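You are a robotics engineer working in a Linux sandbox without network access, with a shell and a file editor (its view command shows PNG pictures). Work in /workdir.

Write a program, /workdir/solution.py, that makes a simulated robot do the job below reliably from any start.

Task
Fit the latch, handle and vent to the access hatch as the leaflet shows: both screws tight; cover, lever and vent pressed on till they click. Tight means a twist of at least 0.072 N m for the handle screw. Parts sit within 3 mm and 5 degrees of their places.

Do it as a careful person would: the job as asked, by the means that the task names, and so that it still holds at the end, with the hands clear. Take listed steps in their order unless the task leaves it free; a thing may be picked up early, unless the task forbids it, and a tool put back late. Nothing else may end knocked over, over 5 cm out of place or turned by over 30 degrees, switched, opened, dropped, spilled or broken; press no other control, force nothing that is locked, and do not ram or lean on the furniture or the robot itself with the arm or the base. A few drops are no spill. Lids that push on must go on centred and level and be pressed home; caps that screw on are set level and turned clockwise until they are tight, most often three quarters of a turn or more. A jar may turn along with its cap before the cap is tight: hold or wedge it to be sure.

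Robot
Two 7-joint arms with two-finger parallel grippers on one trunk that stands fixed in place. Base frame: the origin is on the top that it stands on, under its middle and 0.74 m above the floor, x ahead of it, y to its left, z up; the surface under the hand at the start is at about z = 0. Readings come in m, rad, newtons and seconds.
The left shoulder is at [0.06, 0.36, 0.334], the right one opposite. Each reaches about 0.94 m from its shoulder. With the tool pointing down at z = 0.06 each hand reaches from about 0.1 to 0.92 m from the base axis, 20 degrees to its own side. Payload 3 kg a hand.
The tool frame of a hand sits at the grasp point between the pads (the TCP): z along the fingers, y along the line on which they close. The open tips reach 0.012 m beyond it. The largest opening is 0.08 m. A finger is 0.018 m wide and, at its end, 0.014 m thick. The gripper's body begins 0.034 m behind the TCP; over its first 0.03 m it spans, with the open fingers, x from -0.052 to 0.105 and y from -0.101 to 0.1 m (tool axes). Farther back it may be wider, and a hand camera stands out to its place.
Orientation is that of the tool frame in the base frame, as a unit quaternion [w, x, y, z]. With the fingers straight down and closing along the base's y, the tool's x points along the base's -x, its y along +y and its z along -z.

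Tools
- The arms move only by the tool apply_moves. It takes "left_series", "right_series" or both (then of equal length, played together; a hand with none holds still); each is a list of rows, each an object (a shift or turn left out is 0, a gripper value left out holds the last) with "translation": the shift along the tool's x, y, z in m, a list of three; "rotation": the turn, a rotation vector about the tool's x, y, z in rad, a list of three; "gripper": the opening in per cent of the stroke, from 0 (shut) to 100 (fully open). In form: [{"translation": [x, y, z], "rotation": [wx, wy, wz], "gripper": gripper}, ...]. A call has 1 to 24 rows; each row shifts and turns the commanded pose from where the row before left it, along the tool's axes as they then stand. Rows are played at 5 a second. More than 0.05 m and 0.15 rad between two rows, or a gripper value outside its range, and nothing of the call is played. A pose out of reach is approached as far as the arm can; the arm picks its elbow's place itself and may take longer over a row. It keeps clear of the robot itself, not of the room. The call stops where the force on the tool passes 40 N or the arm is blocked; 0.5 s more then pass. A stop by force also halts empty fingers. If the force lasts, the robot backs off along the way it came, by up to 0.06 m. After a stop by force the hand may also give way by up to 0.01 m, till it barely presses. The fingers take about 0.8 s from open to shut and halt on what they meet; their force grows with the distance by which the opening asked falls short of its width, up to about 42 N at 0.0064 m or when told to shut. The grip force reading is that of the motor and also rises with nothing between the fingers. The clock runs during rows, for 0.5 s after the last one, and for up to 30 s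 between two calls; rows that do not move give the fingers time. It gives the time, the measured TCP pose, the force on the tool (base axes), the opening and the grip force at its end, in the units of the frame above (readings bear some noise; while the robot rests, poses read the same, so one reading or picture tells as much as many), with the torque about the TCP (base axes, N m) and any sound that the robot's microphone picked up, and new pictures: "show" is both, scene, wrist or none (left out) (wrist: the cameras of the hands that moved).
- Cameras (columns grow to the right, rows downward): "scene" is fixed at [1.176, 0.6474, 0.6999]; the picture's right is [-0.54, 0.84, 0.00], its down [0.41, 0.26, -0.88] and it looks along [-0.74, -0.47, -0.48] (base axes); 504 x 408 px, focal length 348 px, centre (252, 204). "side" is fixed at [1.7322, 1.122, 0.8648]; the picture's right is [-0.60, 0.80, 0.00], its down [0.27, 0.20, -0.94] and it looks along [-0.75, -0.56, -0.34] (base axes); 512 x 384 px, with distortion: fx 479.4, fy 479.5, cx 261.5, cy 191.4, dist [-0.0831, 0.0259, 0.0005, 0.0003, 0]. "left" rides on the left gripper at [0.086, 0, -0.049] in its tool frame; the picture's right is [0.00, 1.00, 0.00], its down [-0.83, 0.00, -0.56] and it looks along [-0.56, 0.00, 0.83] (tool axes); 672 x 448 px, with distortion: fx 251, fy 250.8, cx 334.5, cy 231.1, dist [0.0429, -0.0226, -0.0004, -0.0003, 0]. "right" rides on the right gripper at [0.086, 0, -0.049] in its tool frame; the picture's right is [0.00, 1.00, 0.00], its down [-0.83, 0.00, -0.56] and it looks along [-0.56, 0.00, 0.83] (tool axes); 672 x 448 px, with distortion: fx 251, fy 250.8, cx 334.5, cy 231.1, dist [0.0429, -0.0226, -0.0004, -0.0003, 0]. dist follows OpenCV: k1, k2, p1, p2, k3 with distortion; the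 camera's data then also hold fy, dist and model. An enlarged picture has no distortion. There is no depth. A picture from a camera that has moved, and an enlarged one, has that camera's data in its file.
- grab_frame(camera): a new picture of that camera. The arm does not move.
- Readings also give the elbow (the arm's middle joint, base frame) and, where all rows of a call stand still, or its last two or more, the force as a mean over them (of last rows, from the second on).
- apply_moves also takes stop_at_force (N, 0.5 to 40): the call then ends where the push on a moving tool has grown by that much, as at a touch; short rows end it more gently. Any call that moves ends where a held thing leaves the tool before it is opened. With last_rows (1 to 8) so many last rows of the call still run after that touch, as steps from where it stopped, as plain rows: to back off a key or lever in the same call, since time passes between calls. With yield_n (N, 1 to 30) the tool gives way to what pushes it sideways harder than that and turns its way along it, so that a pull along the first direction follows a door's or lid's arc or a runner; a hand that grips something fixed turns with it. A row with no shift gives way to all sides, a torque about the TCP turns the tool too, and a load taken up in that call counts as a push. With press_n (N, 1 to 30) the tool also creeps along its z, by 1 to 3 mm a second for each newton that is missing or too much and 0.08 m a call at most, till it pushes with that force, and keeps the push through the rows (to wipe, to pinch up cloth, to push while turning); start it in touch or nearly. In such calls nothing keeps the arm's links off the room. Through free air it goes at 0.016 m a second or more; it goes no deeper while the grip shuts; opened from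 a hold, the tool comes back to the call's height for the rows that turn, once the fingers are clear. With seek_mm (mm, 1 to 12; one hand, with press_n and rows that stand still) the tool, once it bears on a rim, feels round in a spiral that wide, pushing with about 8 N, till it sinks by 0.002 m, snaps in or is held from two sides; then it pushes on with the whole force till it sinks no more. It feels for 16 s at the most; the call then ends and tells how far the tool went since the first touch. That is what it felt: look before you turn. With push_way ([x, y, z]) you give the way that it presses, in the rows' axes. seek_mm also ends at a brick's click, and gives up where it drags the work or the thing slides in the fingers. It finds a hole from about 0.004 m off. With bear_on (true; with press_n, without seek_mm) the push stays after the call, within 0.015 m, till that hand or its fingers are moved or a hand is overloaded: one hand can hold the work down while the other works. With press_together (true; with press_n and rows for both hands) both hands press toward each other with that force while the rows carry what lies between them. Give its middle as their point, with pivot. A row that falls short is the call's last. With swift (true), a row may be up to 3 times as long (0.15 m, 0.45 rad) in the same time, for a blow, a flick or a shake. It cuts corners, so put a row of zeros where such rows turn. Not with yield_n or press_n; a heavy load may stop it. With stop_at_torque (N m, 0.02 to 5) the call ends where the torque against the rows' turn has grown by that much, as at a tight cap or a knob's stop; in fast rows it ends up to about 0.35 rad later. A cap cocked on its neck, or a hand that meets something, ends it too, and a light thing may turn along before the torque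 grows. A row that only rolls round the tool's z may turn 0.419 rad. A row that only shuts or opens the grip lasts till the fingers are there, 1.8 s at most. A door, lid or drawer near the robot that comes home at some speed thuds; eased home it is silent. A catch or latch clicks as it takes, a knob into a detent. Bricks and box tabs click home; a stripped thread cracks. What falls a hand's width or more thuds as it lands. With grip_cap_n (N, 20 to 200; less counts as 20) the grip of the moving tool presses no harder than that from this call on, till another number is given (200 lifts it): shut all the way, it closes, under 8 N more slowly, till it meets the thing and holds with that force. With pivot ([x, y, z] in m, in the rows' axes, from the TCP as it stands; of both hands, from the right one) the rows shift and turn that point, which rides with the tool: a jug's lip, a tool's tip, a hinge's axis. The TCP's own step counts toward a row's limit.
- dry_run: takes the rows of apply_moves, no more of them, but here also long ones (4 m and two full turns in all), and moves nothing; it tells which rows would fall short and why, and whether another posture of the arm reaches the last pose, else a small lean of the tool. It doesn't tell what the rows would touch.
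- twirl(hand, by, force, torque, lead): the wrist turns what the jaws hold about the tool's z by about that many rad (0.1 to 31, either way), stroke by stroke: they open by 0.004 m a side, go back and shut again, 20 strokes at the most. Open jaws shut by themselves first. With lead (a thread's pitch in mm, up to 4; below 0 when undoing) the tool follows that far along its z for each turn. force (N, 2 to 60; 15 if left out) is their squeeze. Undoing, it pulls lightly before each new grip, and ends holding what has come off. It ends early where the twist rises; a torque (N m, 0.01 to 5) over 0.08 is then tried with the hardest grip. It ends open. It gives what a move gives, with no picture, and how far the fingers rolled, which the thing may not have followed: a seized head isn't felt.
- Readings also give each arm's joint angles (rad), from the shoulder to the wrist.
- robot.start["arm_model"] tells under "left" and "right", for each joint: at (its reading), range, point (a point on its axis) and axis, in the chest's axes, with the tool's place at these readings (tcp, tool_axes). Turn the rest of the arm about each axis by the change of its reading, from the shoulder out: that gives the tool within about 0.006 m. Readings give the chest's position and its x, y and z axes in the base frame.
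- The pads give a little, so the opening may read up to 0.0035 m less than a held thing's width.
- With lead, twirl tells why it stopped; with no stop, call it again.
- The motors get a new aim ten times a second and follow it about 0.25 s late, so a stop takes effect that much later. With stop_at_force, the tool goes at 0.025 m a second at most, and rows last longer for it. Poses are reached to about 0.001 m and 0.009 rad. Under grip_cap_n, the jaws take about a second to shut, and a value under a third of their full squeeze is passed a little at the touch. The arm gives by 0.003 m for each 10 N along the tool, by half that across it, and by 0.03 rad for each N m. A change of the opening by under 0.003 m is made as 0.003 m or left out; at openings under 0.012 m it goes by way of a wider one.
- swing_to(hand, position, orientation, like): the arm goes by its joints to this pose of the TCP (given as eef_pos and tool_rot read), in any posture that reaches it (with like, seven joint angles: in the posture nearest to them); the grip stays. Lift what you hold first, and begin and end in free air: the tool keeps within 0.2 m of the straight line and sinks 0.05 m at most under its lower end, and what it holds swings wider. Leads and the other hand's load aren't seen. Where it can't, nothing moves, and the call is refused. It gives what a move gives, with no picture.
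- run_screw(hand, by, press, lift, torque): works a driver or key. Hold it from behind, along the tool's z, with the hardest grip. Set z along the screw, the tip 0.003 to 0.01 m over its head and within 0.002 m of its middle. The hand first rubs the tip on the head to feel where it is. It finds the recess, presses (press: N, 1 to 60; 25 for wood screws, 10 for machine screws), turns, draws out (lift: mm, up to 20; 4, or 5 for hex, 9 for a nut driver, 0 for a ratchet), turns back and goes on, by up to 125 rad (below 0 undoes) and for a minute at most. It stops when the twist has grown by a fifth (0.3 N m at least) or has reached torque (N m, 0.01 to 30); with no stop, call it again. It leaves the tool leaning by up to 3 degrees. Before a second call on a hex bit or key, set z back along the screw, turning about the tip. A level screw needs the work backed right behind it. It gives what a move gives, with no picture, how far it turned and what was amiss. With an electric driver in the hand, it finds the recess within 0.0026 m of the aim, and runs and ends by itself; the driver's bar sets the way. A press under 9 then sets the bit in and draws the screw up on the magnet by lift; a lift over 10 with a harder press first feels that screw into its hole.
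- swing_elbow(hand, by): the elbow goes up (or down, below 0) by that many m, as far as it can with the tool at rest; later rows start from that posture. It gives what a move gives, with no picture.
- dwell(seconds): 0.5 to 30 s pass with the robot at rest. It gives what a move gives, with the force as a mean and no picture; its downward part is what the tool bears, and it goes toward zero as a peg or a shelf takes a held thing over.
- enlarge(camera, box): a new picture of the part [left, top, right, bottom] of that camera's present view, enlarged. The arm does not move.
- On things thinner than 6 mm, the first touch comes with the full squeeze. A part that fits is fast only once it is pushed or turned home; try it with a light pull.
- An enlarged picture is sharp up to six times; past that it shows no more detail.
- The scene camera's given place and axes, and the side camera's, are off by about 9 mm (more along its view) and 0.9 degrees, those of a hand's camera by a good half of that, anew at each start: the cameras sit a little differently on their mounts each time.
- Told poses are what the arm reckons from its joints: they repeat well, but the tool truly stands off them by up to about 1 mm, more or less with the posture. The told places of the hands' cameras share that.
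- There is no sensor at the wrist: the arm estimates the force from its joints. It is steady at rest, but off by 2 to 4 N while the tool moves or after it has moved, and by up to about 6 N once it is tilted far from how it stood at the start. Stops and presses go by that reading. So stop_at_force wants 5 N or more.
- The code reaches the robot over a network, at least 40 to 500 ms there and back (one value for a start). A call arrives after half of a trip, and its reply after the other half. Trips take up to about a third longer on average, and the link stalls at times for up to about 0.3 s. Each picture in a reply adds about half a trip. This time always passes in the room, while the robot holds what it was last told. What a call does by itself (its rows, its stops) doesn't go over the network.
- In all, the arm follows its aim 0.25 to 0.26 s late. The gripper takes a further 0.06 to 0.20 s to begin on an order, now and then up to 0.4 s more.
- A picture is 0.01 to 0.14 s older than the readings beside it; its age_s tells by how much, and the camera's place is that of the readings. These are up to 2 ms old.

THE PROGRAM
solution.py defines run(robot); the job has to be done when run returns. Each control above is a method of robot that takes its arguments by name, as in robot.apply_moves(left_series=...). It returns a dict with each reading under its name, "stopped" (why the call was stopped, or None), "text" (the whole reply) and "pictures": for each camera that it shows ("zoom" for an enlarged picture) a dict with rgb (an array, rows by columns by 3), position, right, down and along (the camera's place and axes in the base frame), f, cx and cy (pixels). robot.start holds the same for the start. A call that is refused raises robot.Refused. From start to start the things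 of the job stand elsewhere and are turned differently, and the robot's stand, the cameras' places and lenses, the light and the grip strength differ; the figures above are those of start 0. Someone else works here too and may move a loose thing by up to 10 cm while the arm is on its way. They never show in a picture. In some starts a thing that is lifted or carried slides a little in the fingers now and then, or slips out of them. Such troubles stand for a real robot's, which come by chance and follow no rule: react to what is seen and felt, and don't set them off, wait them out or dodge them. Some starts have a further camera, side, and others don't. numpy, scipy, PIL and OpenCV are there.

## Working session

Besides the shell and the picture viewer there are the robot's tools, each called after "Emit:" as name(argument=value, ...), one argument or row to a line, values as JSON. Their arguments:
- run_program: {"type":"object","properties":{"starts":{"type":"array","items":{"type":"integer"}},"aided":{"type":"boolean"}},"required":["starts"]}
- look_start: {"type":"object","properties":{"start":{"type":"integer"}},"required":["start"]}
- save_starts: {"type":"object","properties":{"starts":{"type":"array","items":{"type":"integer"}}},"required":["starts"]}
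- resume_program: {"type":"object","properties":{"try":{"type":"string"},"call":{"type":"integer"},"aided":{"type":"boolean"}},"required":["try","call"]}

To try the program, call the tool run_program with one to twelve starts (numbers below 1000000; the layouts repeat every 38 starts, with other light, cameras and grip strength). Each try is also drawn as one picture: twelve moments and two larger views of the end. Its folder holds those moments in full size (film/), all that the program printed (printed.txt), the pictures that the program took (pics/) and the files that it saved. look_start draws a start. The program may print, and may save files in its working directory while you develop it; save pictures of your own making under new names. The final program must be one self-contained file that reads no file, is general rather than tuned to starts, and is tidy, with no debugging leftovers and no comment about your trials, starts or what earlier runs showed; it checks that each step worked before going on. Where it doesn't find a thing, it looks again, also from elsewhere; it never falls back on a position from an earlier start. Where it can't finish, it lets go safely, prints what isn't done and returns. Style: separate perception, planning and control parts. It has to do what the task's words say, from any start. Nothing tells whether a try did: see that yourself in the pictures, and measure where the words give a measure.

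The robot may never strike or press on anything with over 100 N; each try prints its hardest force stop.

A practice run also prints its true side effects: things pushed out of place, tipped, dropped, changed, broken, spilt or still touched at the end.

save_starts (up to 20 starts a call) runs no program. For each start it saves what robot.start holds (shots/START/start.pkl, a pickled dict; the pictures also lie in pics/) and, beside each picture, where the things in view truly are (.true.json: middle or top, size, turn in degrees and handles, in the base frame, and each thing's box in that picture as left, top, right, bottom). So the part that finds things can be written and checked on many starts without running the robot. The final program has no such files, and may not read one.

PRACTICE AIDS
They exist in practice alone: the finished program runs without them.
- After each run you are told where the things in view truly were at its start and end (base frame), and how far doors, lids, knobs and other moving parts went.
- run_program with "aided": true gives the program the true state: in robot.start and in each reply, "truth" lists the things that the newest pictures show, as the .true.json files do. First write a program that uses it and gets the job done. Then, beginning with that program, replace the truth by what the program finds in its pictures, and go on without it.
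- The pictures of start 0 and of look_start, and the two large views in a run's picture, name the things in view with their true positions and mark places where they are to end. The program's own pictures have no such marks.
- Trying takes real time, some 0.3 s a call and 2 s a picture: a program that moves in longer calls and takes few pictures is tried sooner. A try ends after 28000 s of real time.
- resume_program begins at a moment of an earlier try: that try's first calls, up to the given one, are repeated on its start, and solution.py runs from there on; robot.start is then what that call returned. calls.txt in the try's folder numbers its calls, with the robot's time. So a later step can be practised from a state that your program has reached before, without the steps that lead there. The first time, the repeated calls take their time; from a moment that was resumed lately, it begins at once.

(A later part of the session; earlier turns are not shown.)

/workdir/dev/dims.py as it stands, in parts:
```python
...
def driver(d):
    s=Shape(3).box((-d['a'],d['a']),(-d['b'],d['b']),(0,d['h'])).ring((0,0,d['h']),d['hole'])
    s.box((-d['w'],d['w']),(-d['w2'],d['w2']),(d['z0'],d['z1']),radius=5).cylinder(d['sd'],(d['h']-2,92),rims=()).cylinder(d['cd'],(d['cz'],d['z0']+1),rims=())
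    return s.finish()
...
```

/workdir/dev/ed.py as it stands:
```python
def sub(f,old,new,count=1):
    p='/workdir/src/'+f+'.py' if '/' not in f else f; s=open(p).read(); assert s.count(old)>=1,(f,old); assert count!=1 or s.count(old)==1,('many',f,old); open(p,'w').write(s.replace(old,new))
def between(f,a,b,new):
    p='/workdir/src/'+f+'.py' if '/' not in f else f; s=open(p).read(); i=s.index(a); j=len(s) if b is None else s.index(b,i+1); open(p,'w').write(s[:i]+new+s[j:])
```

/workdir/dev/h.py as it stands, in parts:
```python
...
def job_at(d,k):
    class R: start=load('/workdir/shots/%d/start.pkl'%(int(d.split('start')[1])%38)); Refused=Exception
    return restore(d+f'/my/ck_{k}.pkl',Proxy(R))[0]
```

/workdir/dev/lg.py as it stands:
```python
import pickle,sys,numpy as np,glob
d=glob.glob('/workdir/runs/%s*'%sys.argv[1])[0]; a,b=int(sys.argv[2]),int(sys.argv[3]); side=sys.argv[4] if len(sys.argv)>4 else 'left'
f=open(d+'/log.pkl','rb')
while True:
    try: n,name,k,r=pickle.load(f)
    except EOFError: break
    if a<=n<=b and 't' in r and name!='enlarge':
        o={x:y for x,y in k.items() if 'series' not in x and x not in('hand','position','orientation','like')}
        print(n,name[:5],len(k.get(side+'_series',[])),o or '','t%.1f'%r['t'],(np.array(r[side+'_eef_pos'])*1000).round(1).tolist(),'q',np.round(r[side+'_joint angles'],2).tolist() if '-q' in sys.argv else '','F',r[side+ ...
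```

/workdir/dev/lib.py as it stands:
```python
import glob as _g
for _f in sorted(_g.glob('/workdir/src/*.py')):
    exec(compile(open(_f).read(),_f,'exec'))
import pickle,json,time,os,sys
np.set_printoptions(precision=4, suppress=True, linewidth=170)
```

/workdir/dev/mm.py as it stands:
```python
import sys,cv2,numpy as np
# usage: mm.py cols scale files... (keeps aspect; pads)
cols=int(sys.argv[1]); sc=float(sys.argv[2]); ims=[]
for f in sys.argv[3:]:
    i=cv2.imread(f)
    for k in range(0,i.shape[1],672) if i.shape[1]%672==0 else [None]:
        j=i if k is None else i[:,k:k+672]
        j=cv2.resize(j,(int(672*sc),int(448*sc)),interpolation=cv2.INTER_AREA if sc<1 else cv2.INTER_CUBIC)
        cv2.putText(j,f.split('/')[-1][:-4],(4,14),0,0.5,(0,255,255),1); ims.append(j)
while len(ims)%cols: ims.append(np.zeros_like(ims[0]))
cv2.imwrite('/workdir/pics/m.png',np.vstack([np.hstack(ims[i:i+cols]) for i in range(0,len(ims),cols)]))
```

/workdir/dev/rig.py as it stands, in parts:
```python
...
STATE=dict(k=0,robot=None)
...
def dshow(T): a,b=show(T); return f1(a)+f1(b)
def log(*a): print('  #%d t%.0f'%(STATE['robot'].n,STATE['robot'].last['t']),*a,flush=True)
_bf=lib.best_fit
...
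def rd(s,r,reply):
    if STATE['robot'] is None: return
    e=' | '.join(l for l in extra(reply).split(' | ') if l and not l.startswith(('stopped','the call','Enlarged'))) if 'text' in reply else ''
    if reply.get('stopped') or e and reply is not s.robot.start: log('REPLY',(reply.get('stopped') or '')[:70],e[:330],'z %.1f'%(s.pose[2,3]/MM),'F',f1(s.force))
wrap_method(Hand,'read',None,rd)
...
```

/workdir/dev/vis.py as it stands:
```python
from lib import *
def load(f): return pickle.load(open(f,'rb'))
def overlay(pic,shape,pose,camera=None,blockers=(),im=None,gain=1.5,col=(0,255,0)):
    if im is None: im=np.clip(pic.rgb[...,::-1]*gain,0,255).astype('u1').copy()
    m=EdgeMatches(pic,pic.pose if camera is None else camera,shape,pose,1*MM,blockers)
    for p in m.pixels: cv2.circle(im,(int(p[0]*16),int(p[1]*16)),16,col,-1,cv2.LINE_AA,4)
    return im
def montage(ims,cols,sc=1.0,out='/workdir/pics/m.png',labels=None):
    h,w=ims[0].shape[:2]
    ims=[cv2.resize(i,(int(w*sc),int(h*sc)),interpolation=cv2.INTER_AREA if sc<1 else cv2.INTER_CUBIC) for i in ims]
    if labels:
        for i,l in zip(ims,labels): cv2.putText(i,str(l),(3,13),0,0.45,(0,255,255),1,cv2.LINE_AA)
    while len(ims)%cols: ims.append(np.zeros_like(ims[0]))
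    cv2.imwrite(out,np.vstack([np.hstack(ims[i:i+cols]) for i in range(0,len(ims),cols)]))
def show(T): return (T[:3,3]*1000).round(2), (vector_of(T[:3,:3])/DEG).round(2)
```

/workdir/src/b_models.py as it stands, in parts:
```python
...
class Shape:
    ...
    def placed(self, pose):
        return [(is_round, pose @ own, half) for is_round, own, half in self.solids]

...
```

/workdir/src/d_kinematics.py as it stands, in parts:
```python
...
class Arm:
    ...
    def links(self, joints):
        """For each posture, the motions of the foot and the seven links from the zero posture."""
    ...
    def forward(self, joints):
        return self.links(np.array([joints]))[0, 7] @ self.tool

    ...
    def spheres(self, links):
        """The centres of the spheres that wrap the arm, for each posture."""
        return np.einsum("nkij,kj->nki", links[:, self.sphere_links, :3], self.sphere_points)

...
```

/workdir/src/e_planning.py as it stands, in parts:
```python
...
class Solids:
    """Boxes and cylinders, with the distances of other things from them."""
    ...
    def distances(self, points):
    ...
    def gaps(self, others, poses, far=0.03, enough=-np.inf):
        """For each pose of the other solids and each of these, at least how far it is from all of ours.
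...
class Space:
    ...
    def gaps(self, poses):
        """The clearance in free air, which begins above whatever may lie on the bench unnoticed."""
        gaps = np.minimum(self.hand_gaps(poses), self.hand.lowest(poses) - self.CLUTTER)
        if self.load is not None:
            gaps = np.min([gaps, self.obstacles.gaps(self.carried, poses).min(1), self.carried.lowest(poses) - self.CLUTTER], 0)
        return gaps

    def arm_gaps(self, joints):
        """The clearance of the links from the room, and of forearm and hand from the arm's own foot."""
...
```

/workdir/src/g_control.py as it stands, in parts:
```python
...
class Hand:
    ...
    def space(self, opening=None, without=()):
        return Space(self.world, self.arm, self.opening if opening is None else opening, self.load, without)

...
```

Emit:
run_program(
  starts=[12,9,1,29],
)

```text
start 12: the program ran to its end; ended at 453 s after 283 calls; force stops 0; side effects: hatch screw1 is still touched; picture: runs/026_start12/film.png
truly, at the start (base frame, m): access hatch middle [0.517, 0.104, 0.029], turned 177.0 degrees; tubular latch middle [0.525, 0.288, 0.009], turned 40.0 degrees; square spindle middle [0.261, 0.212, 0.04], turned 180.0 degrees; spring cassette middle [0.81, 0.22, 0.005], turned -17.0 degrees; inner rose plate middle [0.737, 0.135, 0.005], turned 3.0 degrees; handle screw middle [0.439, 0.292, 0.003], turned 143.0 degrees; handle screw middle [0.449, 0.242, 0.003], turned 136.0 degrees; rose cover middle [0.661, 0.26, 0.008], turned -94.0 degrees; lever handle middle [0.334, 0.293, 0.034], turned -90.0 degrees; round vent middle [0.792, 0.282, 0.011], turned -180.0 degrees; access hatch leaflet middle [0.528, -0.114, 0.203], turned 180.0 degrees; electric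 cross screwdriver middle [0.293, 0.091, 0.159], turned 180.0 degrees; heating manifold leaflet middle [0.522, -0.331, 0.203], turned 0.0 degrees
truly, at the end (base frame, m): access hatch middle [0.517, 0.104, 0.029], turned 177.0 degrees; tubular latch middle [0.458, 0.176, 0.031], turned 177.0 degrees; square spindle middle [0.456, 0.15, 0.054], turned -93.0 degrees; spring cassette middle [0.457, 0.15, 0.045], turned 0.0 degrees; inner rose plate middle [0.458, 0.149, 0.057], turned -3.0 degrees; handle screw middle [0.433, 0.151, 0.118], turned 15.0 degrees; rose cover middle [0.661, 0.26, 0.008], turned -94.0 degrees; lever handle middle [0.334, 0.293, 0.034], turned -90.0 degrees; round vent middle [0.792, 0.282, 0.011], turned -180.0 degrees; electric cross screwdriver middle [0.293, 0.091, 0.159], turned 180.0 degrees; access hatch leaflet middle [0.528, -0.114, 0.203], turned 180.0 degrees; heating manifold leaflet middle [0.522, -0.331, 0.203], turned 0.0 degrees
truly, parts that move: way bar (green end pushed in: it drives in; red: o slides from -5 (shut) to 5 (open) mm: 5 at the start, 5 to 5 on the way, 5 at the end; electric cross screwdriver shaft turns from 0 (shut) to 360 (open) degrees: -0 at the start, -0 to -0 on the way, -0 at the end
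][3.0 0.8 -1.5]
  #250 t427 65 refit_hatch plate s0.62 sh0.59 d [0.6 -0.0 -0.0][0.0 0.0 0.2]
  #252 t428 66 measure_load screw s0.91 sh0.70 d [-0.0 0.2 -0.0][-1.7 -0.3 1.1]
  #252 t428 67 refit_hatch plate s0.61 sh0.43 d [-0.9 0.1 -0.0][-0.0 0.0 0.0]
  #254 t431 REPLY stopped in row 3 (left hand): the force on the tool changed by as much  z 93.4 F [-1.1 -0.8 0.5]
  #256 t433 REPLY stopped in row 4 (left hand): the force on the tool changed by as much  z 93.2 F [0.2 -0.1 1.2]
  #258 t434 68 measure_load screw s0.90 sh0.69 d [-0.1 0.1 -0.3][-0.5 2.4 0.2]
  #258 t434 69 refit_hatch plate s0.56 sh0.40 d [0.1 0.2 -0.0][0.0 0.0 -0.0]
  #260 t436 REPLY stopped in row 4 (left hand): the force on the tool changed by as much  z 93.3 F [0.1 -1.6 0.5]
  #262 t438 REPLY stopped in row 3 (left hand): the force on the tool changed by as much  z 93.5 F [0.3 -0.4 0.0]
  #264 t439 70 measure_load screw s0.88 sh0.68 d [-0.0 0.0 -0.2][-0.5 2.0 0.2]
  #264 t439 71 refit_hatch plate s0.56 sh0.42 d [-0.6 -0.3 -0.0][0.0 0.0 0.1]
  #266 t442 REPLY stopped in row 3 (left hand): the force on the tool changed by as much  z 93.8 F [-0.8 0.5 -0.2]
  #268 t444 REPLY stopped in row 4 (left hand): the force on the tool changed by as much  z 93.2 F [-0.4 0.2 -1.3]
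  #270 t445 72 measure_load screw s0.88 sh0.68 d [0.1 0.1 -0.3][-0.2 3.4 -0.0]
  #270 t445 73 refit_hatch plate s0.53 sh0.42 d [-0.1 0.2 -0.0][0.0 0.0 -0.0]
Trouble while trying to fit the first screw: the rose plate is not where it was.
  #273 t448 74 measure_load screw s0.89 sh0.67 d [-0.0 -0.2 0.2][1.4 -0.3 -1.5]
  #273 t448 75 refit_hatch plate s0.50 sh0.73 d [0.8 0.1 -0.0][0.0 0.0 0.0]
Trouble while trying to fit the first screw: the rose plate is not where it was.
  #275 t450 76 measure_load screw s0.91 sh0.69 d [-0.0 0.2 -0.0][-1.2 -0.1 2.4]
  #275 t450 77 refit_hatch plate s0.49 sh0.73 d [0.8 0.1 -0.0][-0.0 0.0 -0.1]
Trouble while trying to fit the first screw: the rose plate is not where it was.
  #277 t451 78 measure_load screw s0.90 sh0.69 d [0.1 -0.2 0.1][1.6 0.5 -1.8]
  #277 t451 79 refit_hatch plate s0.50 sh0.73 d [0.9 -0.1 -0.0][0.0 0.0 -0.1]
Trouble while trying to fit the first screw: the rose plate is not where it was.
  #279 t453 80 measure_load screw s0.92 sh0.69 d [-0.0 0.1 -0.1][-1.3 -0.4 1.8]
  #279 t453 81 refit_hatch plate s0.51 sh0.72 d [0.8 0.2 -0.0][-0.0 0.0 -0.1]
Trouble while trying to fit the first screw: the rose plate is not where it was.
GAVE UP fit the first screw
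END real 446 calls 279 t 452.9

start 9: the program ran to its end; ended at 453 s after 225 calls; force stops 1, the hardest at 62 N; side effects: none; picture: runs/026_start9/film.png
truly, at the start (base frame, m): access hatch middle [0.558, 0.077, 0.029], turned 174.0 degrees; tubular latch middle [0.516, 0.277, 0.009], turned -85.0 degrees; square spindle middle [0.261, 0.212, 0.04], turned 180.0 degrees; spring cassette middle [0.612, 0.288, 0.005], turned -168.0 degrees; inner rose plate middle [0.739, 0.189, 0.005], turned -89.0 degrees; handle screw middle [0.399, 0.25, 0.003], turned 82.0 degrees; rose cover middle [0.782, 0.066, 0.008], turned 91.0 degrees; lever handle middle [0.334, 0.293, 0.034], turned -90.0 degrees; round vent middle [0.789, 0.29, 0.011], turned 48.0 degrees; access hatch leaflet middle [0.526, -0.111, 0.203], turned -180.0 degrees; electric cross screwdriver middle [0.293, 0.091, 0.159], turned 180.0 degrees; heating manifold leaflet middle [0.522, -0.331, 0.203], turned 0.0 degrees
truly, at the end (base frame, m): access hatch middle [0.558, 0.077, 0.029], turned 174.0 degrees; tubular latch middle [0.502, 0.151, 0.031], turned 174.0 degrees; square spindle middle [0.265, 0.212, 0.04], turned -179.0 degrees; spring cassette middle [0.612, 0.288, 0.005], turned -168.0 degrees; inner rose plate middle [0.739, 0.189, 0.005], turned -89.0 degrees; rose cover middle [0.782, 0.066, 0.008], turned 91.0 degrees; lever handle middle [0.334, 0.293, 0.034], turned -90.0 degrees; round vent middle [0.789, 0.29, 0.011], turned 48.0 degrees; electric cross screwdriver middle [0.296, 0.088, 0.159], turned -160.0 degrees; access hatch leaflet middle [0.526, -0.111, 0.203], turned -180.0 degrees; heating manifold leaflet middle [0.522, -0.331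, 0.203], turned 0.0 degrees
truly, parts that move: way bar (green end pushed in: it drives in; red: o slides from -5 (shut) to 5 (open) mm: 5 at the start, 5 to 5 on the way, 5 at the end; electric cross screwdriver shaft turns from 0 (shut) to 360 (open) degrees: -0 at the start, -0 to -0 on the way, -0 at the end
28.7 F [0.3 0.6 1.7]
  #202 t407 REPLY  stops so far: 1, the hardest at 62 N z 228.9 F [1.3 -1.9 -0.2]
  #204 t410 REPLY  stops so far: 1, the hardest at 62 N z 228.6 F [0.8 -0.1 0.6]
  #205 t410 29 review spindle s0.49 sh1.00 d [-0.4 0.4 -0.1][0.3 0.2 -0.4]
  #205 t410 30 review cassette s0.76 sh1.00 d [0.4 0.2 -0.3][-0.2 0.2 -0.5]
  #205 t410 31 review plate s0.83 sh1.00 d [0.1 -0.3 0.0][-0.7 -0.4 -0.1]
  #205 t410 32 review screw s0.69 sh1.00 d [0.3 0.7 -0.2][-0.1 -0.2 0.3]
  #205 t410 33 review screw s0.56 sh1.00 d [-0.1 -0.3 -0.1][-0.1 -0.2 3.4]
  #205 t410 34 review cover s0.80 sh1.00 d [0.1 0.1 -0.1][-0.3 -0.6 -0.0]
  #205 t410 35 review lever s0.63 sh0.95 d [0.3 0.5 0.0][2.5 -0.2 -0.0]
  #205 t410 36 review vent s0.89 sh1.00 d [0.5 0.1 -0.2][0.0 0.1 -1.3]
  #206 t416 REPLY  stops so far: 1, the hardest at 62 N z 259.6 F [-0.2 0.6 1.2]
  #207 t418 REPLY  stops so far: 1, the hardest at 62 N z 177.3 F [0.8 -0.7 0.8]
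  #208 t419 REPLY  stops so far: 1, the hardest at 62 N z 149.8 F [0.3 -0.7 1.2]
  #209 t421 REPLY  stops so far: 1, the hardest at 62 N z 107.3 F [-0.3 -1.0 1.4]
  #211 t424 REPLY  stops so far: 1, the hardest at 62 N z 146.0 F [1.1 -0.8 0.0]
  #212 t426 REPLY  stops so far: 1, the hardest at 62 N z 386.7 F [-0.1 -0.5 -0.8]
  #213 t429 REPLY  stops so far: 1, the hardest at 62 N z 202.6 F [1.8 -0.7 1.6]
  #214 t429 37 confirm spindle s0.57 sh1.00 d [-3.1 -0.4 -0.0][0.5 0.8 -0.5]
  #214 t429 MAKEWAY spindle False
Trouble while trying to fit the spindle: the hand can't get at the spindle.
  #215 t434 REPLY  stops so far: 1, the hardest at 62 N z 279.4 F [-0.2 -0.3 1.5]
  #216 t434 38 locate_hatch hatch s0.88 sh0.94 d [-0.1 0.2 0.0][0.0 0.0 -0.0]
  #217 t438 REPLY  stops so far: 1, the hardest at 62 N z 231.9 F [0.0 -0.4 1.1]
  #218 t441 REPLY  stops so far: 1, the hardest at 62 N z 259.2 F [0.9 -0.8 0.8]
  #219 t443 REPLY  stops so far: 1, the hardest at 62 N z 152.2 F [2.0 -0.7 1.7]
  #220 t444 REPLY  stops so far: 1, the hardest at 62 N z 107.2 F [-0.5 -1.1 1.8]
  #222 t446 REPLY  stops so far: 1, the hardest at 62 N z 146.3 F [0.7 -1.4 1.0]
  #223 t449 REPLY  stops so far: 1, the hardest at 62 N z 386.4 F [-0.7 0.0 -0.5]
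  #224 t452 REPLY  stops so far: 1, the hardest at 62 N z 203.2 F [2.5 -0.3 1.0]
  #225 t452 39 confirm spindle s0.57 sh1.00 d [0.0 1.5 0.1][0.0 -0.7 -0.0]
  #225 t452 MAKEWAY spindle False
Trouble while trying to fit the spindle: the hand can't get at the spindle.
GAVE UP fit the spindle
END real 395 calls 225 t 452.3

start 1: the program ran to its end; ended at 194 s after 105 calls; force stops 0; side effects: hatch latch is still touched; picture: runs/026_start1/film.png
truly, at the start (base frame, m): access hatch middle [0.509, 0.083, 0.029], turned 173.0 degrees; tubular latch middle [0.735, 0.059, 0.009], turned 43.0 degrees; square spindle middle [0.261, 0.212, 0.04], turned 180.0 degrees; spring cassette middle [0.514, 0.27, 0.005], turned -87.0 degrees; inner rose plate middle [0.725, 0.212, 0.005], turned 127.0 degrees; handle screw middle [0.446, 0.263, 0.003], turned -37.0 degrees; handle screw middle [0.486, 0.334, 0.003], turned 179.0 degrees; rose cover middle [0.683, 0.307, 0.008], turned -154.0 degrees; lever handle middle [0.309, 0.312, 0.021], turned 158.0 degrees; round vent middle [0.79, 0.322, 0.011], turned -47.0 degrees; access hatch leaflet middle [0.528, -0.114, 0.203], turned 180.0 degrees; electric cross screwdriver middle [0.293, 0.091, 0.159], turned 180.0 degrees; heating manifold leaflet middle [0.522, -0.331, 0.203], turned 0.0 degrees
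truly, at the end (base frame, m): access hatch middle [0.509, 0.083, 0.029], turned 173.0 degrees; tubular latch middle [0.467, 0.244, 0.032], turned 173.0 degrees; square spindle middle [0.261, 0.212, 0.04], turned 180.0 degrees; spring cassette middle [0.514, 0.27, 0.005], turned -87.0 degrees; inner rose plate middle [0.725, 0.212, 0.005], turned 127.0 degrees; handle screw middle [0.446, 0.263, 0.003], turned -37.0 degrees; rose cover middle [0.683, 0.307, 0.008], turned -154.0 degrees; lever handle middle [0.309, 0.312, 0.021], turned 158.0 degrees; round vent middle [0.79, 0.322, 0.011], turned -47.0 degrees; electric cross screwdriver middle [0.293, 0.091, 0.159], turned 180.0 degrees; access hatch leaflet middle [0.528, -0.114, 0.203], turned 180.0 degrees; heating manifold leaflet middle [0.522, -0.331, 0.203], turned 0.0 degrees
truly, parts that move: way bar (green end pushed in: it drives in; red: o slides from -5 (shut) to 5 (open) mm: 5 at the start, 5 to 5 on the way, 5 at the end; electric cross screwdriver shaft turns from 0 (shut) to 360 (open) degrees: -0 at the start, -0 to -0 on the way, -0 at the end
8 6 glance latch s0.95 sh0.89 d [-0.5 0.4 -0.8][0.0 0.0 0.0]
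  #76 t156 7 measure_load latch s0.90 sh0.87 d [-0.1 0.3 -0.3][-0.2 -0.1 0.1]
  #76 t156 gap 19.6
  #78 t160 8 measure_load latch s0.88 sh0.87 d [-0.0 0.1 0.0][-0.0 -0.1 0.0]
  #78 t160 9 refit_hatch hatch s0.84 sh0.12 d [0.2 0.7 -0.0][0.0 0.0 -0.1]
  #80 t162 10 measure_load latch s0.88 sh0.87 d [0.1 -0.1 -0.1][0.1 0.0 0.0]
  #80 t162 11 refit_hatch hatch s0.00 sh0.00 d [-0.4 -0.2 -0.0][0.0 -0.0 -0.0]
Trouble while trying to fit the latch: the hatch is not where it was.
  #83 t166 12 measure_load latch s0.88 sh0.87 d [-0.1 0.1 0.0][-0.0 -0.0 -0.0]
  #83 t166 13 refit_hatch hatch s0.79 sh0.12 d [0.0 0.5 -0.0][0.0 0.0 -0.2]
  #85 t168 14 measure_load latch s0.89 sh0.87 d [0.1 -0.1 -0.1][-0.0 0.0 0.0]
  #85 t168 15 refit_hatch hatch s0.19 sh0.01 d [-0.6 0.1 0.0][-0.0 -0.0 -0.0]
Trouble while trying to fit the latch: the hatch is not where it was.
  #88 t172 16 measure_load latch s0.88 sh0.87 d [-0.1 0.1 0.0][-0.0 -0.0 -0.0]
  #88 t172 17 refit_hatch hatch s0.89 sh0.12 d [-0.1 -0.6 -0.0][0.0 0.0 0.2]
  #90 t175 18 measure_load latch s0.88 sh0.87 d [0.1 -0.1 -0.0][0.0 0.0 0.0]
  #90 t175 19 refit_hatch hatch s0.04 sh0.01 d [-0.5 0.0 0.0][-0.0 -0.0 -0.0]
Trouble while trying to fit the latch: the hatch is not where it was.
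  #93 t179 20 measure_load latch s0.88 sh0.87 d [-0.1 0.1 0.0][0.0 -0.0 -0.0]
  #93 t179 21 refit_hatch hatch s0.90 sh0.11 d [0.3 0.5 -0.0][0.0 0.0 0.0]
  #95 t181 22 measure_load latch s0.89 sh0.87 d [0.1 -0.0 -0.0][0.0 0.0 0.1]
  #95 t181 23 refit_hatch hatch s0.17 sh0.01 d [-0.2 0.0 0.0][-0.0 -0.0 -0.0]
Trouble while trying to fit the latch: the hatch is not where it was.
  #98 t185 24 measure_load latch s0.88 sh0.87 d [-0.1 0.0 0.0][0.0 -0.0 -0.0]
  #98 t185 25 refit_hatch hatch s0.82 sh0.11 d [-0.3 0.2 -0.0][0.0 0.0 -0.2]
  #100 t187 26 measure_load latch s0.89 sh0.87 d [0.1 -0.1 -0.0][-0.0 0.0 0.0]
  #100 t187 27 refit_hatch hatch s0.07 sh0.01 d [-0.9 0.2 -0.0][-0.0 -0.0 -0.0]
Trouble while trying to fit the latch: the hatch is not where it was.
  #103 t191 28 measure_load latch s0.88 sh0.87 d [-0.1 0.1 0.0][-0.0 -0.0 -0.0]
  #103 t191 29 refit_hatch hatch s0.84 sh0.12 d [-0.1 -0.7 -0.0][0.0 0.0 0.2]
  #105 t193 30 measure_load latch s0.89 sh0.87 d [0.1 -0.1 -0.0][-0.0 0.0 0.0]
  #105 t193 31 refit_hatch hatch s0.32 sh0.01 d [-1.3 0.8 -0.0][-0.0 -0.0 0.0]
Trouble while trying to fit the latch: the hatch is not where it was.
GAVE UP fit the latch
END real 188 calls 105 t 193.3

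start 29: the program crashed; ended at 630 s after 449 calls; force stops 0; side effects: hatch rack power is still touched; picture: runs/026_start29/film.png
truly, at the start (base frame, m): access hatch middle [0.528, 0.11, 0.029], turned 180.0 degrees; tubular latch middle [0.472, 0.315, 0.009], turned 103.0 degrees; square spindle middle [0.261, 0.212, 0.04], turned 180.0 degrees; spring cassette middle [0.698, 0.283, 0.005], turned -22.0 degrees; inner rose plate middle [0.703, 0.212, 0.005], turned 118.0 degrees; handle screw middle [0.638, 0.339, 0.003], turned 64.0 degrees; handle screw middle [0.45, 0.228, 0.003], turned 3.0 degrees; rose cover middle [0.769, 0.299, 0.008], turned -81.0 degrees; lever handle middle [0.345, 0.321, 0.001], turned 161.0 degrees; round vent middle [0.809, 0.113, 0.011], turned 72.0 degrees; access hatch leaflet middle [0.528, -0.114, 0.203], turned 180.0 degrees; electric cross screwdriver middle [0.293, 0.091, 0.159], turned 180.0 degrees; electric cross screwdriver shaft middle [0.293, 0.09, 0.055], turned to -0.0 degrees (shut 0.0, open 360.0); heating manifold leaflet middle [0.522, -0.331, 0.203], turned 0.0 degrees
truly, at the end (base frame, m): access hatch middle [0.528, 0.11, 0.029], turned -180.0 degrees; tubular latch middle [0.466, 0.179, 0.031], turned -180.0 degrees; square spindle middle [0.465, 0.152, 0.054], turned -90.0 degrees; spring cassette middle [0.466, 0.152, 0.045], turned -60.0 degrees; inner rose plate middle [0.466, 0.152, 0.057], turned -180.0 degrees; handle screw middle [0.485, 0.153, 0.057], turned -32.0 degrees; handle screw middle [0.447, 0.152, 0.057], turned 3.0 degrees; rose cover middle [0.769, 0.299, 0.008], turned -81.0 degrees; lever handle middle [0.345, 0.321, 0.001], turned 161.0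 degrees; round vent middle [0.809, 0.113, 0.011], turned 72.0 degrees; electric cross screwdriver middle [0.445, 0.151, 0.225], turned -150.0 degrees; electric cross screwdriver shaft middle [0.446, 0.15, 0.121], turned to 0.0 degrees (shut 0.0, open 360.0); access hatch leaflet middle [0.528, -0.114, 0.203], turned 180.0 degrees; heating manifold leaflet middle [0.522, -0.331, 0.203], turned 0.0 degrees
truly, parts that move: electric cross screwdriver shaft turns from 0 (shut) to 360 (open) degrees: -0 at the start, -0 to -0 on the way, 0 at the end; way bar (green end pushed in: it drives in; red: o slides from -5 (shut) to 5 (open) mm: 5 at the start, 5 to 5 on the way, 5 at the end
94 113 refit_hatch plate s0.86 sh0.82 d [-0.0 -0.4 0.0][0.0 0.0 0.1]
  #414 t595 114 measure_load screw s0.88 sh0.69 d [0.2 0.1 -0.2][-0.9 2.2 0.2]
  #414 t595 115 refit_hatch plate s0.85 sh0.75 d [0.0 0.1 0.0][0.0 0.0 0.1]
  #417 t597 116 measure_load screw s0.92 sh0.57 d [-0.1 0.0 -0.1][-0.6 -1.4 0.6]
  #417 t597 LETGO second screw lean 35 F [-0.8 0.4 1.6] at [-42.5 38.0 77.0][0.4 -1.5 -45.3]
  #424 t606 117 refit_hatch plate s0.91 sh0.43 d [-0.4 0.5 0.1][-0.0 -0.0 0.2]
  #424 t606 118 inspect screw s0.85 sh0.77 d [-1.0 0.5 6.1][0.1 0.7 0.7]
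 ck 7 call 424
STEP 7 tighten the first screw real 615
  #430 t612 119 take_driver driver s0.86 sh0.27 d [1.5 1.4 1.9][0.1 -0.1 0.8]
  #430 t612 TAKE driver lean 0 open 61  tcp [0.0 0.0 195.0]
  #434 t616 120 glance driver s0.72 sh0.88 d [-1.1 0.4 -1.7][-0.0 0.0 -0.1]
  #439 t626 121 measure_load driver s0.88 sh0.88 d [-2.9 -0.7 -0.9][0.7 -1.3 -0.1]
  #439 t626 gap 42.1
  #442 t628 122 measure_load driver s0.90 sh0.88 d [-0.0 0.1 -0.1][-0.1 -0.0 0.5]
  #443 t628 123 glance screw s0.68 sh0.74 d [0.2 -0.2 0.1][-1.0 -0.7 -0.0]
  #445 t629 124 measure_load driver s0.87 sh0.88 d [0.0 0.1 0.0][-0.1 0.0 0.2]
  #446 t629 125 glance screw s0.70 sh0.71 d [0.3 -0.2 0.1][-1.1 -2.0 -0.0]
REFUSED run_screw {'hand': '', 'by': 120, 'press': 10, 'torque': 0.12} from [1.667, -0.565, -1.129, 2.487, -0.611, 1.011, 1.485] [0.4445, 0.1508, 0.2665] null is not a number from 0 to 20
Traceback (most recent call last):
  File "<string>", line 2, in run
  File "/workdir/dev/rig.py", line 48, in go
    if not job.insist(name,step): print('GAVE UP',name); break
           ~~~~~~~~~~^^^^^^^^^^^
  File "/workdir/src/j_job.py", line 232, in insist
    step()
    ~~~~^^
  File "/workdir/src/j_job.py", line 190, in tighten
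    reply = hand.read(self.robot.run_screw(hand=hand.side, by=120, press=10, torque=self.SCREW_TORQUE))
                      ~~~~~~~~~~~~~~~~~~~~^^^^^^^^^^^^^^^^^^^^^^^^^^^^^^^^^^^^^^^^^^^^^^^^^^^^^^^^^^^^
  File "/workdir/dev/h.py", line 17, in call
    try: r=f(**k)
           ~^^^^^
Refused: null is not a number from 0 to 20
```

```bash
cd /workdir/dev; python3 - <<'E'
from ed import *
f='/workdir/dev/rig.py'
sub(f,"def log(*a): print('  #%d t%.0f'%(STATE['robot'].n,STATE['robot'].last['t']),*a,flush=True)","""import builtins
def both(*a,**k):
    with open('log.txt','a') as o: builtins.print(*a,file=o)
    if a[0].startswith(('Trouble','GAVE','END','Not done','Done')): builtins.print(*(str(x)[:110].replace('Trouble while trying to ','T ') for x in a))
import h
lib.print=h.print=print=both
def log(*a): print('  #%d t%.0f'%(STATE['robot'].n,STATE['robot'].last['t']),*a)""")
sub(f,"('stopped','the call','Enlarged')","('stopped','the call','Enlarged','stops so far')")
sub(f,"(reply.get('stopped') or '')[:70]","(reply.get('stopped') or '').replace('stopped in ','').replace('the force on the tool changed by as much','touch')[:60]")
E
cd ..; sed -n '/STEP 5/,$p' runs/026_start12/printed.txt | cut -c1-130 | head -32; echo; sed -n '/STEP 2/,$p' runs/026_start9/printed.txt | grep -v "stops so far: 1, the hardest at 62 N z" | cut -c1-330 | head -24
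```

```text
STEP 5 fit the first screw real 292
  #174 t328 39 confirm screw s0.84 sh1.00 d [0.1 0.7 0.3][-0.5 0.1 -1.0]
  #174 t328 TAKE first screw lean 15 open 24 nudged tcp [9.4 -0.0 0.5]
  #177 t338 40 glance screw s0.83 sh1.00 d [0.0 0.0 -0.4][-0.0 0.0 -0.5]
  #182 t349 41 measure_load screw s0.80 sh0.57 d [1.2 0.5 -0.1][-2.1 20.2 -4.2]
  #182 t349 gap 7.7
  #184 t353 42 measure_load screw s0.83 sh0.61 d [1.0 -0.2 0.2][1.4 8.0 0.4]
  #186 t355 43 measure_load screw s0.88 sh0.54 d [-0.8 0.2 -0.8][-2.4 -19.1 -1.5]
  #188 t356 44 measure_load screw s0.94 sh0.54 d [-0.0 0.0 -0.1][-0.0 -0.1 -0.3]
  #190 t360 LETGO first screw lean 6 F [0.1 -0.5 -0.3] at [44.7 58.5 60.3][-64.5 -64.1 -71.8]
  #196 t367 45 confirm screw s0.75 sh1.00 d [-0.7 0.3 -0.1][0.3 -0.0 0.7]
  #196 t367 TAKE first screw lean 46 open 17  tcp [8.7 0.0 5.6]
  #201 t375 46 glance screw s0.73 sh1.00 d [0.8 0.1 -0.9][-0.0 0.0 1.4]
  #206 t383 47 measure_load screw s0.86 sh0.69 d [2.2 0.3 -0.5][0.5 12.7 -0.3]
  #206 t383 gap 7.7
  #209 t388 48 measure_load screw s0.88 sh0.67 d [-0.1 -0.1 0.2][0.7 -1.6 0.3]
  #209 t388 49 refit_hatch plate s0.59 sh0.54 d [-1.4 0.5 -0.0][-0.0 0.0 -0.1]
  #211 t389 50 measure_load screw s0.89 sh0.67 d [-0.0 -0.0 -0.0][0.1 0.2 0.8]
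  #211 t389 51 refit_hatch plate s0.68 sh0.37 d [-1.9 0.3 -0.0][-0.0 0.0 0.1]
  #213 t392 REPLY stopped in row 4 (left hand): the force on the tool changed by as much  z 91.9 F [-0.1 -1.9 0.2]
  #215 t394 REPLY stopped in row 3 (left hand): the force on the tool changed by as much  z 91.7 F [0.7 -0.2 0.7]
  #217 t395 52 measure_load screw s0.87 sh0.67 d [-0.0 0.0 -0.0][0.2 0.8 0.1]
  #217 t395 53 refit_hatch plate s0.58 sh0.36 d [-0.1 -0.2 -0.0][-0.0 0.0 0.0]
  #219 t398 REPLY stopped in row 3 (left hand): the force on the tool changed by as much  z 91.9 F [-0.7 0.0 0.6]
  #221 t400 REPLY stopped in row 4 (left hand): the force on the tool changed by as much  z 91.8 F [-0.1 -0.6 0.8]
  #223 t401 54 measure_load screw s0.88 sh0.67 d [0.0 0.0 -0.0][-0.7 2.2 0.2]
  #223 t401 55 refit_hatch plate s0.63 sh0.36 d [-0.1 -0.1 -0.0][-0.0 0.0 0.1]
  #225 t403 REPLY stopped in row 4 (left hand): the force on the tool changed by as much  z 92.0 F [-0.5 -0.6 0.9]
  #227 t405 REPLY stopped in row 4 (left hand): the force on the tool changed by as much  z 91.8 F [-0.6 -0.6 1.6]
  #229 t406 56 measure_load screw s0.90 sh0.67 d [-0.0 0.1 -0.2][-0.9 1.9 0.2]
  #229 t406 57 refit_hatch plate s0.61 sh0.36 d [-0.7 -0.1 -0.0][-0.0 0.0 -0.0]
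  #231 t409 REPLY stopped in row 4 (left hand): the force on the tool changed by as much  z 92.1 F [0.8 -0.4 1.3]

STEP 2 fit the spindle real 139
  #79 t155 10 confirm spindle s0.74 sh0.76 d [3.1 -2.1 -1.4][-2.9 -3.2 -0.7]
  #79 t155 TAKE spindle lean 26 open 16  tcp [0.0 1.1 29.8]
  #85 t169 11 glance spindle s0.59 sh0.74 d [-2.0 1.4 -0.9][-0.0 0.0 -0.2]
  #89 t177 REPLY stopped in row 6 (left hand): the held thing left the tool; the comman  z 110.0 F [1.3 -0.7 -0.3]
Trouble while trying to fit the spindle: the spindle slipped out of the fingers.
  #94 t188 12 locate_hatch hatch s0.89 sh0.92 d [-0.6 -1.2 -0.0][-0.0 -0.0 -0.0]
  #109 t224 13 confirm spindle s0.59 sh1.00 d [-0.7 0.5 -1.3][-0.3 5.5 0.7]
  #109 t224 MAKEWAY spindle False
Trouble while trying to fit the spindle: the hand can't get at the spindle.
  #111 t230 14 locate_hatch hatch s0.88 sh0.94 d [0.4 0.7 0.0][0.0 0.0 0.0]
  #137 t272 15 review spindle s0.52 sh1.00 d [-0.0 0.0 -0.3][-0.5 0.6 -0.2]
  #137 t272 16 review cassette s0.75 sh1.00 d [0.5 0.2 -0.3][-0.3 0.3 0.8]
  #137 t272 17 review plate s0.84 sh1.00 d [0.2 -0.2 0.0][-0.7 -0.4 -0.1]
  #137 t272 18 review screw s0.71 sh1.00 d [0.2 1.1 -0.2][-0.1 -0.2 0.5]
  #137 t272 19 review screw s0.12 sh1.00 d [0.1 -0.1 0.1][0.0 -0.1 -4.4]
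  #137 t272 20 review cover s0.80 sh1.00 d [0.1 0.5 -0.1][-0.2 -0.6 -0.1]
  #137 t272 21 review lever s0.65 sh0.95 d [0.3 0.6 0.0][2.6 -0.2 -0.0]
  #137 t272 22 review vent s0.90 sh1.00 d [0.5 0.1 -0.2][0.0 0.0 -1.3]
  #146 t295 23 confirm spindle s0.60 sh1.00 d [-1.6 -0.1 -0.4][-0.2 21.7 -0.1]
  #146 t295 MAKEWAY spindle False
Trouble while trying to fit the spindle: the hand can't get at the spindle.
  #150 t306 24 locate_hatch hatch s0.90 sh0.93 d [0.3 0.2 -0.0][-0.0 -0.0 0.0]
  #157 t328 25 confirm spindle s0.54 sh1.00 d [-0.6 0.1 -1.9][0.1 -1.1 0.1]
```

```bash
cd /workdir; d=runs/026_start12/my; e=runs/026_start9/my; python3 dev/mm.py 4 0.6 $d/041_* $d/043_* $d/047_* $d/049_* $d/051_* $d/053_* $d/*inspect_plate* $e/010_* $e/011_* $e/013_* runs/026_start1/my/009_*  runs/026_start1/my/011_*; python3 dev/lg.py 026_start9 76 128 left | grep -B3 -A2 "stop" | cut -c1-220 | head -30; grep -n "62 N" runs/026_start9/printed.txt | head -2 | cut -c1-300
```

```text
83 swing 0  t167.4 [262.3, 195.5, 149.9] q  F [1.4, -0.8, 0.9] gap 79.8 
84 swing 0  t169.3 [262.0, 211.5, 108.2] q  F [1.0, -0.3, 0.7] gap 79.8 
86 apply 1  t171.2 [261.9, 211.5, 108.2] q  F [1.0, -0.3, 0.6] gap 16.5 
87 apply 11 {'stop_at_force': 8} t174.1 [260.2, 212.4, 66.9] q  F [0.5, -0.6, 2.0] gap 16.5 
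88 apply 1 {'grip_cap_n': 200} t175.2 [259.9, 212.3, 67.0] q  F [-0.3, -0.8, 2.2] gap 8.1 
89 apply 10  t177.0 [260.1, 212.7, 110.0] q  F [1.3, -0.7, -0.3] gap 0.0 stopped in row 6 (left hand): the held thing left the tool; the commanded pose is now the measured one
90 apply 1  t178.7 [260.0, 212.7, 109.8] q  F [1.1, -1.0, -0.3] gap 79.8 
91 swing 0  t183.1 [320.4, 176.6, 272.7] q  F [-0.5, -0.7, -0.1] gap 79.8 
37:  #144 t291 REPLY stopped (left hand): the force on the tool passed its limit at 62 N (t stops so far: 1, the hardest at 62 N z 161.4 F [-4.4 -0.7 1.7]
38:  #145 t295 REPLY  stops so far: 1, the hardest at 62 N z 109.4 F [-0.4 -1.8 0.6]
```

View /workdir/pics/m.png

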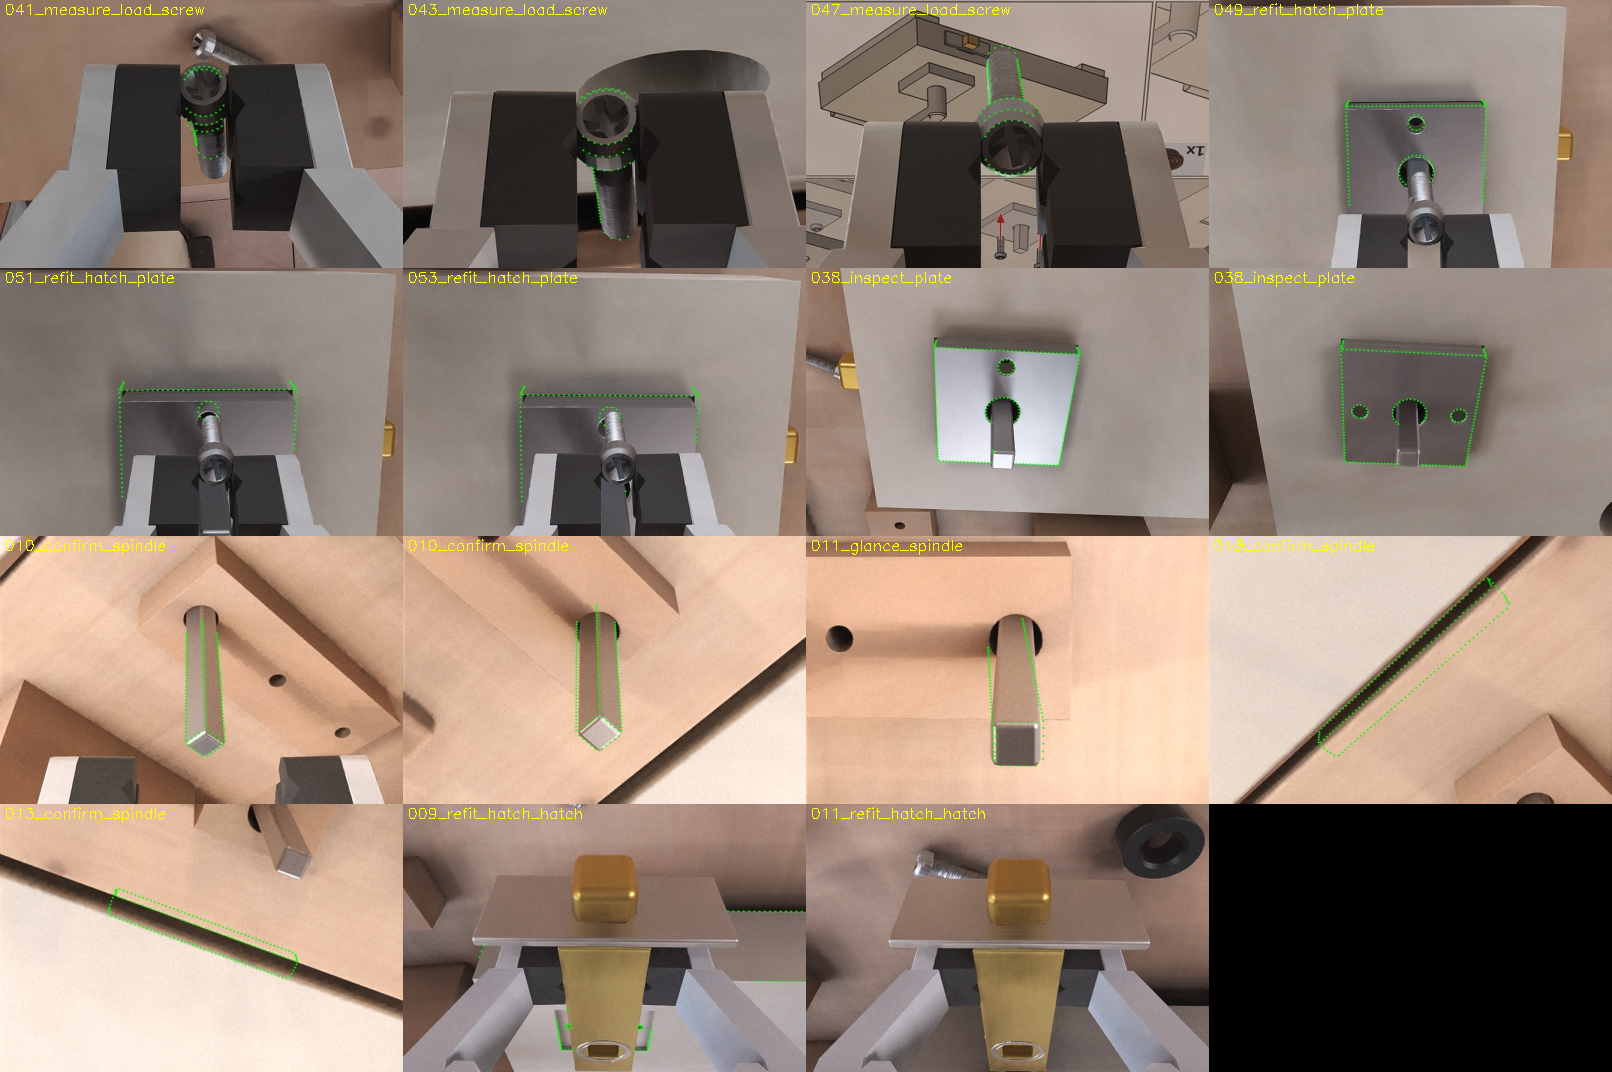

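```bash
cd /workdir/dev; python3 lg.py 026_start9 139 147 left -q | cut -c1-330; cat > t28.py <<'E'
from h import *
d='/workdir/runs/026_start9'; job=job_at(d,2); H=job.hand; w=job.world
L={}
f=open(d+'/log.pkl','rb')
while True:
    try: n,name,k,r=pickle.load(f); L[n]=(name,k,r)
    except EOFError: break
print(L[144][1]); print(L[144][2]['text'][-500:])
a=np.array(L[143][2]['left_joint angles']); b=np.array(L[144][1]['like']); e=np.array(L[144][2]['left_joint angles'])
print('share',((e-a)/(b-a)).round(2), (b-a).round(2))
sp=H.space(0.08)
for s in np.linspace(0,1,11):
    q=a+s*(b-a); T=H.arm.forward(q); print(round(s,1),(T[:3,3]*1000).round(),(sp.gaps([T])*1000).round(),(sp.arm_gaps(q[None])*1000).round())
T=H.arm.forward(e); D=Solids(DRIVER.shape.placed(w.driver.pose))
print('at stop',(D.gaps(sp.hand,[T],0.1)*1000).round(), ((D.distances(H.arm.spheres(H.arm.links(e[None]))[0]).min(-1)-H.arm.radii)*1000).round())
E
python3 t28.py
```

```text
139 swing 0  t282.1 [271.9, 161.2, 340.6] q [0.12, -1.01, 0.48, 2.78, -2.6, -0.54, 0.15] F [0.1, -0.1, 1.0] gap 79.8 
140 swing 0  t284.2 [202.2, 215.0, 154.2] q [-0.23, -0.27, 0.86, 2.82, -2.73, -0.54, 0.26] F [1.6, -1.0, 1.5] gap 79.8 
141 swing 0  t286.2 [201.8, 210.1, 109.9] q [-0.83, -0.31, 1.4, 2.87, -2.37, -0.44, -0.18] F [0.0, -1.3, 2.0] gap 79.8 
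143 swing 0  t288.7 [208.0, 213.3, 153.0] q [-0.34, -0.27, 0.95, 2.81, -2.7, -0.54, 0.21] F [0.7, -0.6, -0.8] gap 79.8 
144 swing 0  t290.8 [239.1, 147.0, 161.4] q [-0.19, -0.38, 0.84, 2.83, -2.32, -0.38, 0.32] F [-4.4, -0.7, 1.7] gap 79.8 stopped (left hand): the force on the tool passed its limit at 62 N (the readings are from after the stop); the commanded pose is now the measured one
145 swing 0  t294.7 [206.1, 213.3, 109.4] q [-0.86, -0.2, 1.47, 2.83, -2.6, -0.39, -1.87] F [-0.4, -1.8, 0.6] gap 79.8 
147 swing 0  t301.0 [286.7, 144.6, 288.4] q [0.17, -0.59, 0.48, 2.66, -2.75, -0.53, -1.7] F [-0.5, 0.9, 0.5] gap 79.8 
{'hand': 'left', 'position': [0.2654006109445085, 0.11626324830450119, 0.48699332520531985], 'orientation': [np.float64(0.5672740680084795), np.float64(0.41620928266880586), np.float64(-0.5342656797664006), np.float64(0.4685404445820822)], 'like': [1.800753154010399, -1.378676199575521, -1.2272312723785956, 2.5617636312970617, -2.6236894429413637, -0.5337562376004213, -1.6977399999999987]}
[0.13, 0.05, -0.04]
right_finger_gap: 0.0801
right_grasp_force: 0.1
right_joint angles: [-0.525, -0.785, 0.03, 2.323, 0.021, 1.604, -0.003]
right_elbow: [-0.082, -0.2749, 0.6159]
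chest position: [-0.0, 0.0001, 0.3339]
chest axes: [[1.0, 0.0, 0.0], [0.0, 1.0, 0.0], [0.0, 0.0, 1.0]]
head pan, tilt: [0.316, 0.995]
stops so far: 1, the hardest at 62 N
stopped (left hand): the force on the tool passed its limit at 62 N (the readings are from after the stop); the commanded pose is now the measured one
share [ 0.07  0.09  0.05 -0.11  4.84 37.94 -0.06] [ 2.14 -1.11 -2.18 -0.24  0.08  0.   -1.91]
0.0 [208. 213. 153.] [28.] [9.]
0.1 [237. 196. 185.] [26.] [40.]
0.2 [256. 173. 228.] [28.] [64.]
0.3 [264. 149. 281.] [28.] [75.]
0.4 [262. 130. 338.] [28.] [92.]
0.5 [253. 120. 394.] [28.] [113.]
0.6 [244. 121. 443.] [28.] [116.]
0.7 [241. 127. 481.] [28.] [116.]
0.8 [245. 134. 502.] [28.] [94.]
0.9 [256. 132. 505.] [28.] [74.]
1.0 [265. 116. 487.] [28.] [62.]
at stop [[ 83.   3.  84.   1.  90.   2.  97.   1. -13.   8.  61.  56.  56.  59. 100.]] [243. 242. 248. 227. 326. 333. 381. 435. 458. 480. 379. 312. 246. 215. 192. 188. 149. 117. 111. 155. 113.]
```

```bash
cd /workdir/dev; cat > t29.py <<'E'
import pickle,glob,sys,numpy as np
lo,hi=np.array([[-2.86, 2.86], [-1.73, 1.73], [-2.86, 2.86], [0.1, 3.04], [-2.86, 2.86], [-0.58, 3.12], [-3.65, 2.08]]).T
N=0; S=[]
for d in sorted(sum((glob.glob(f'/workdir/runs/{a}*') for a in sys.argv[1:]),[])):
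    f=open(d+'/log.pkl','rb'); last=None
    while True:
        try: n,name,k,r=pickle.load(f)
        except EOFError: break
        if name=='swing_to':
            h=k['hand']; q=np.array(r[h+'_joint angles']); l=np.array(k['like']); N+=1; sl=np.minimum(l-lo,hi-l); e=np.abs(q-l).max(); S.append((sl.min(),e))
            if e>.25: print(d[-11:],n,'like',l.round(2).tolist(),'got',q.round(2).tolist(),'slack %.2f'%sl.min(),'dt %.1f'%(r['t']-last['t']))
        if 't' in r: last=r
S=np.array(S); print(N,[(a,int(((S[:,0]>a)&(S[:,0]<=b)).sum()),S[(S[:,0]>a)&(S[:,0]<=b),1].max(initial=0).round(2)) for a,b in((0,.08),(.08,.15),(.15,.3),(.3,9))])
E
python3 t29.py 024 025 026
```

```text
024_start12 9 like [1.02, -1.3, -0.61, 2.26, -0.75, 2.06, -1.22] got [0.72, -1.13, -0.57, 2.29, -0.62, 1.88, -1.42] slack 0.43 dt 2.7
024_start12 284 like [1.05, -0.03, -0.79, 2.71, -0.05, 0.45, -2.06] got [0.62, -0.02, -0.36, 2.71, -0.02, 0.45, -2.08] slack 0.33 dt 11.8
025_start12 252 like [0.93, 0.04, -0.4, 2.63, 0.03, 0.48, -1.46] got [0.64, 0.04, -0.11, 2.63, 0.0, 0.48, -1.43] slack 0.41 dt 3.3
025_start12 305 like [0.76, -0.01, -0.28, 2.23, -0.13, 0.94, -1.4] got [0.38, -0.02, 0.1, 2.23, -0.13, 0.94, -1.4] slack 0.81 dt 1.6
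/026_start1 9 like [1.02, -1.3, -0.6, 2.26, -0.75, 2.07, -1.22] got [0.73, -1.13, -0.57, 2.29, -0.62, 1.88, -1.42] slack 0.43 dt 3.0
026_start12 9 like [1.02, -1.3, -0.61, 2.26, -0.75, 2.06, -1.22] got [0.72, -1.13, -0.57, 2.29, -0.62, 1.87, -1.42] slack 0.43 dt 2.7
026_start29 9 like [1.02, -1.3, -0.6, 2.26, -0.75, 2.07, -1.22] got [0.72, -1.13, -0.57, 2.29, -0.62, 1.88, -1.42] slack 0.43 dt 2.3
/026_start9 9 like [1.02, -1.3, -0.6, 2.26, -0.75, 2.07, -1.22] got [0.73, -1.13, -0.57, 2.29, -0.63, 1.88, -1.42] slack 0.43 dt 2.8
/026_start9 31 like [2.14, -1.68, -1.39, 1.94, -0.6, 0.25, -3.26] got [2.1, -1.5, -1.42, 1.97, -0.08, 0.2, -3.62] slack 0.05 dt 4.0
/026_start9 144 like [1.8, -1.38, -1.23, 2.56, -2.62, -0.53, -1.7] got [-0.19, -0.38, 0.84, 2.83, -2.32, -0.38, 0.32] slack 0.05 dt 2.1
596 [(0, 43, np.float64(2.07)), (0.08, 21, np.float64(0.2)), (0.15, 79, np.float64(0.24)), (0.3, 453, np.float64(0.43))]
```

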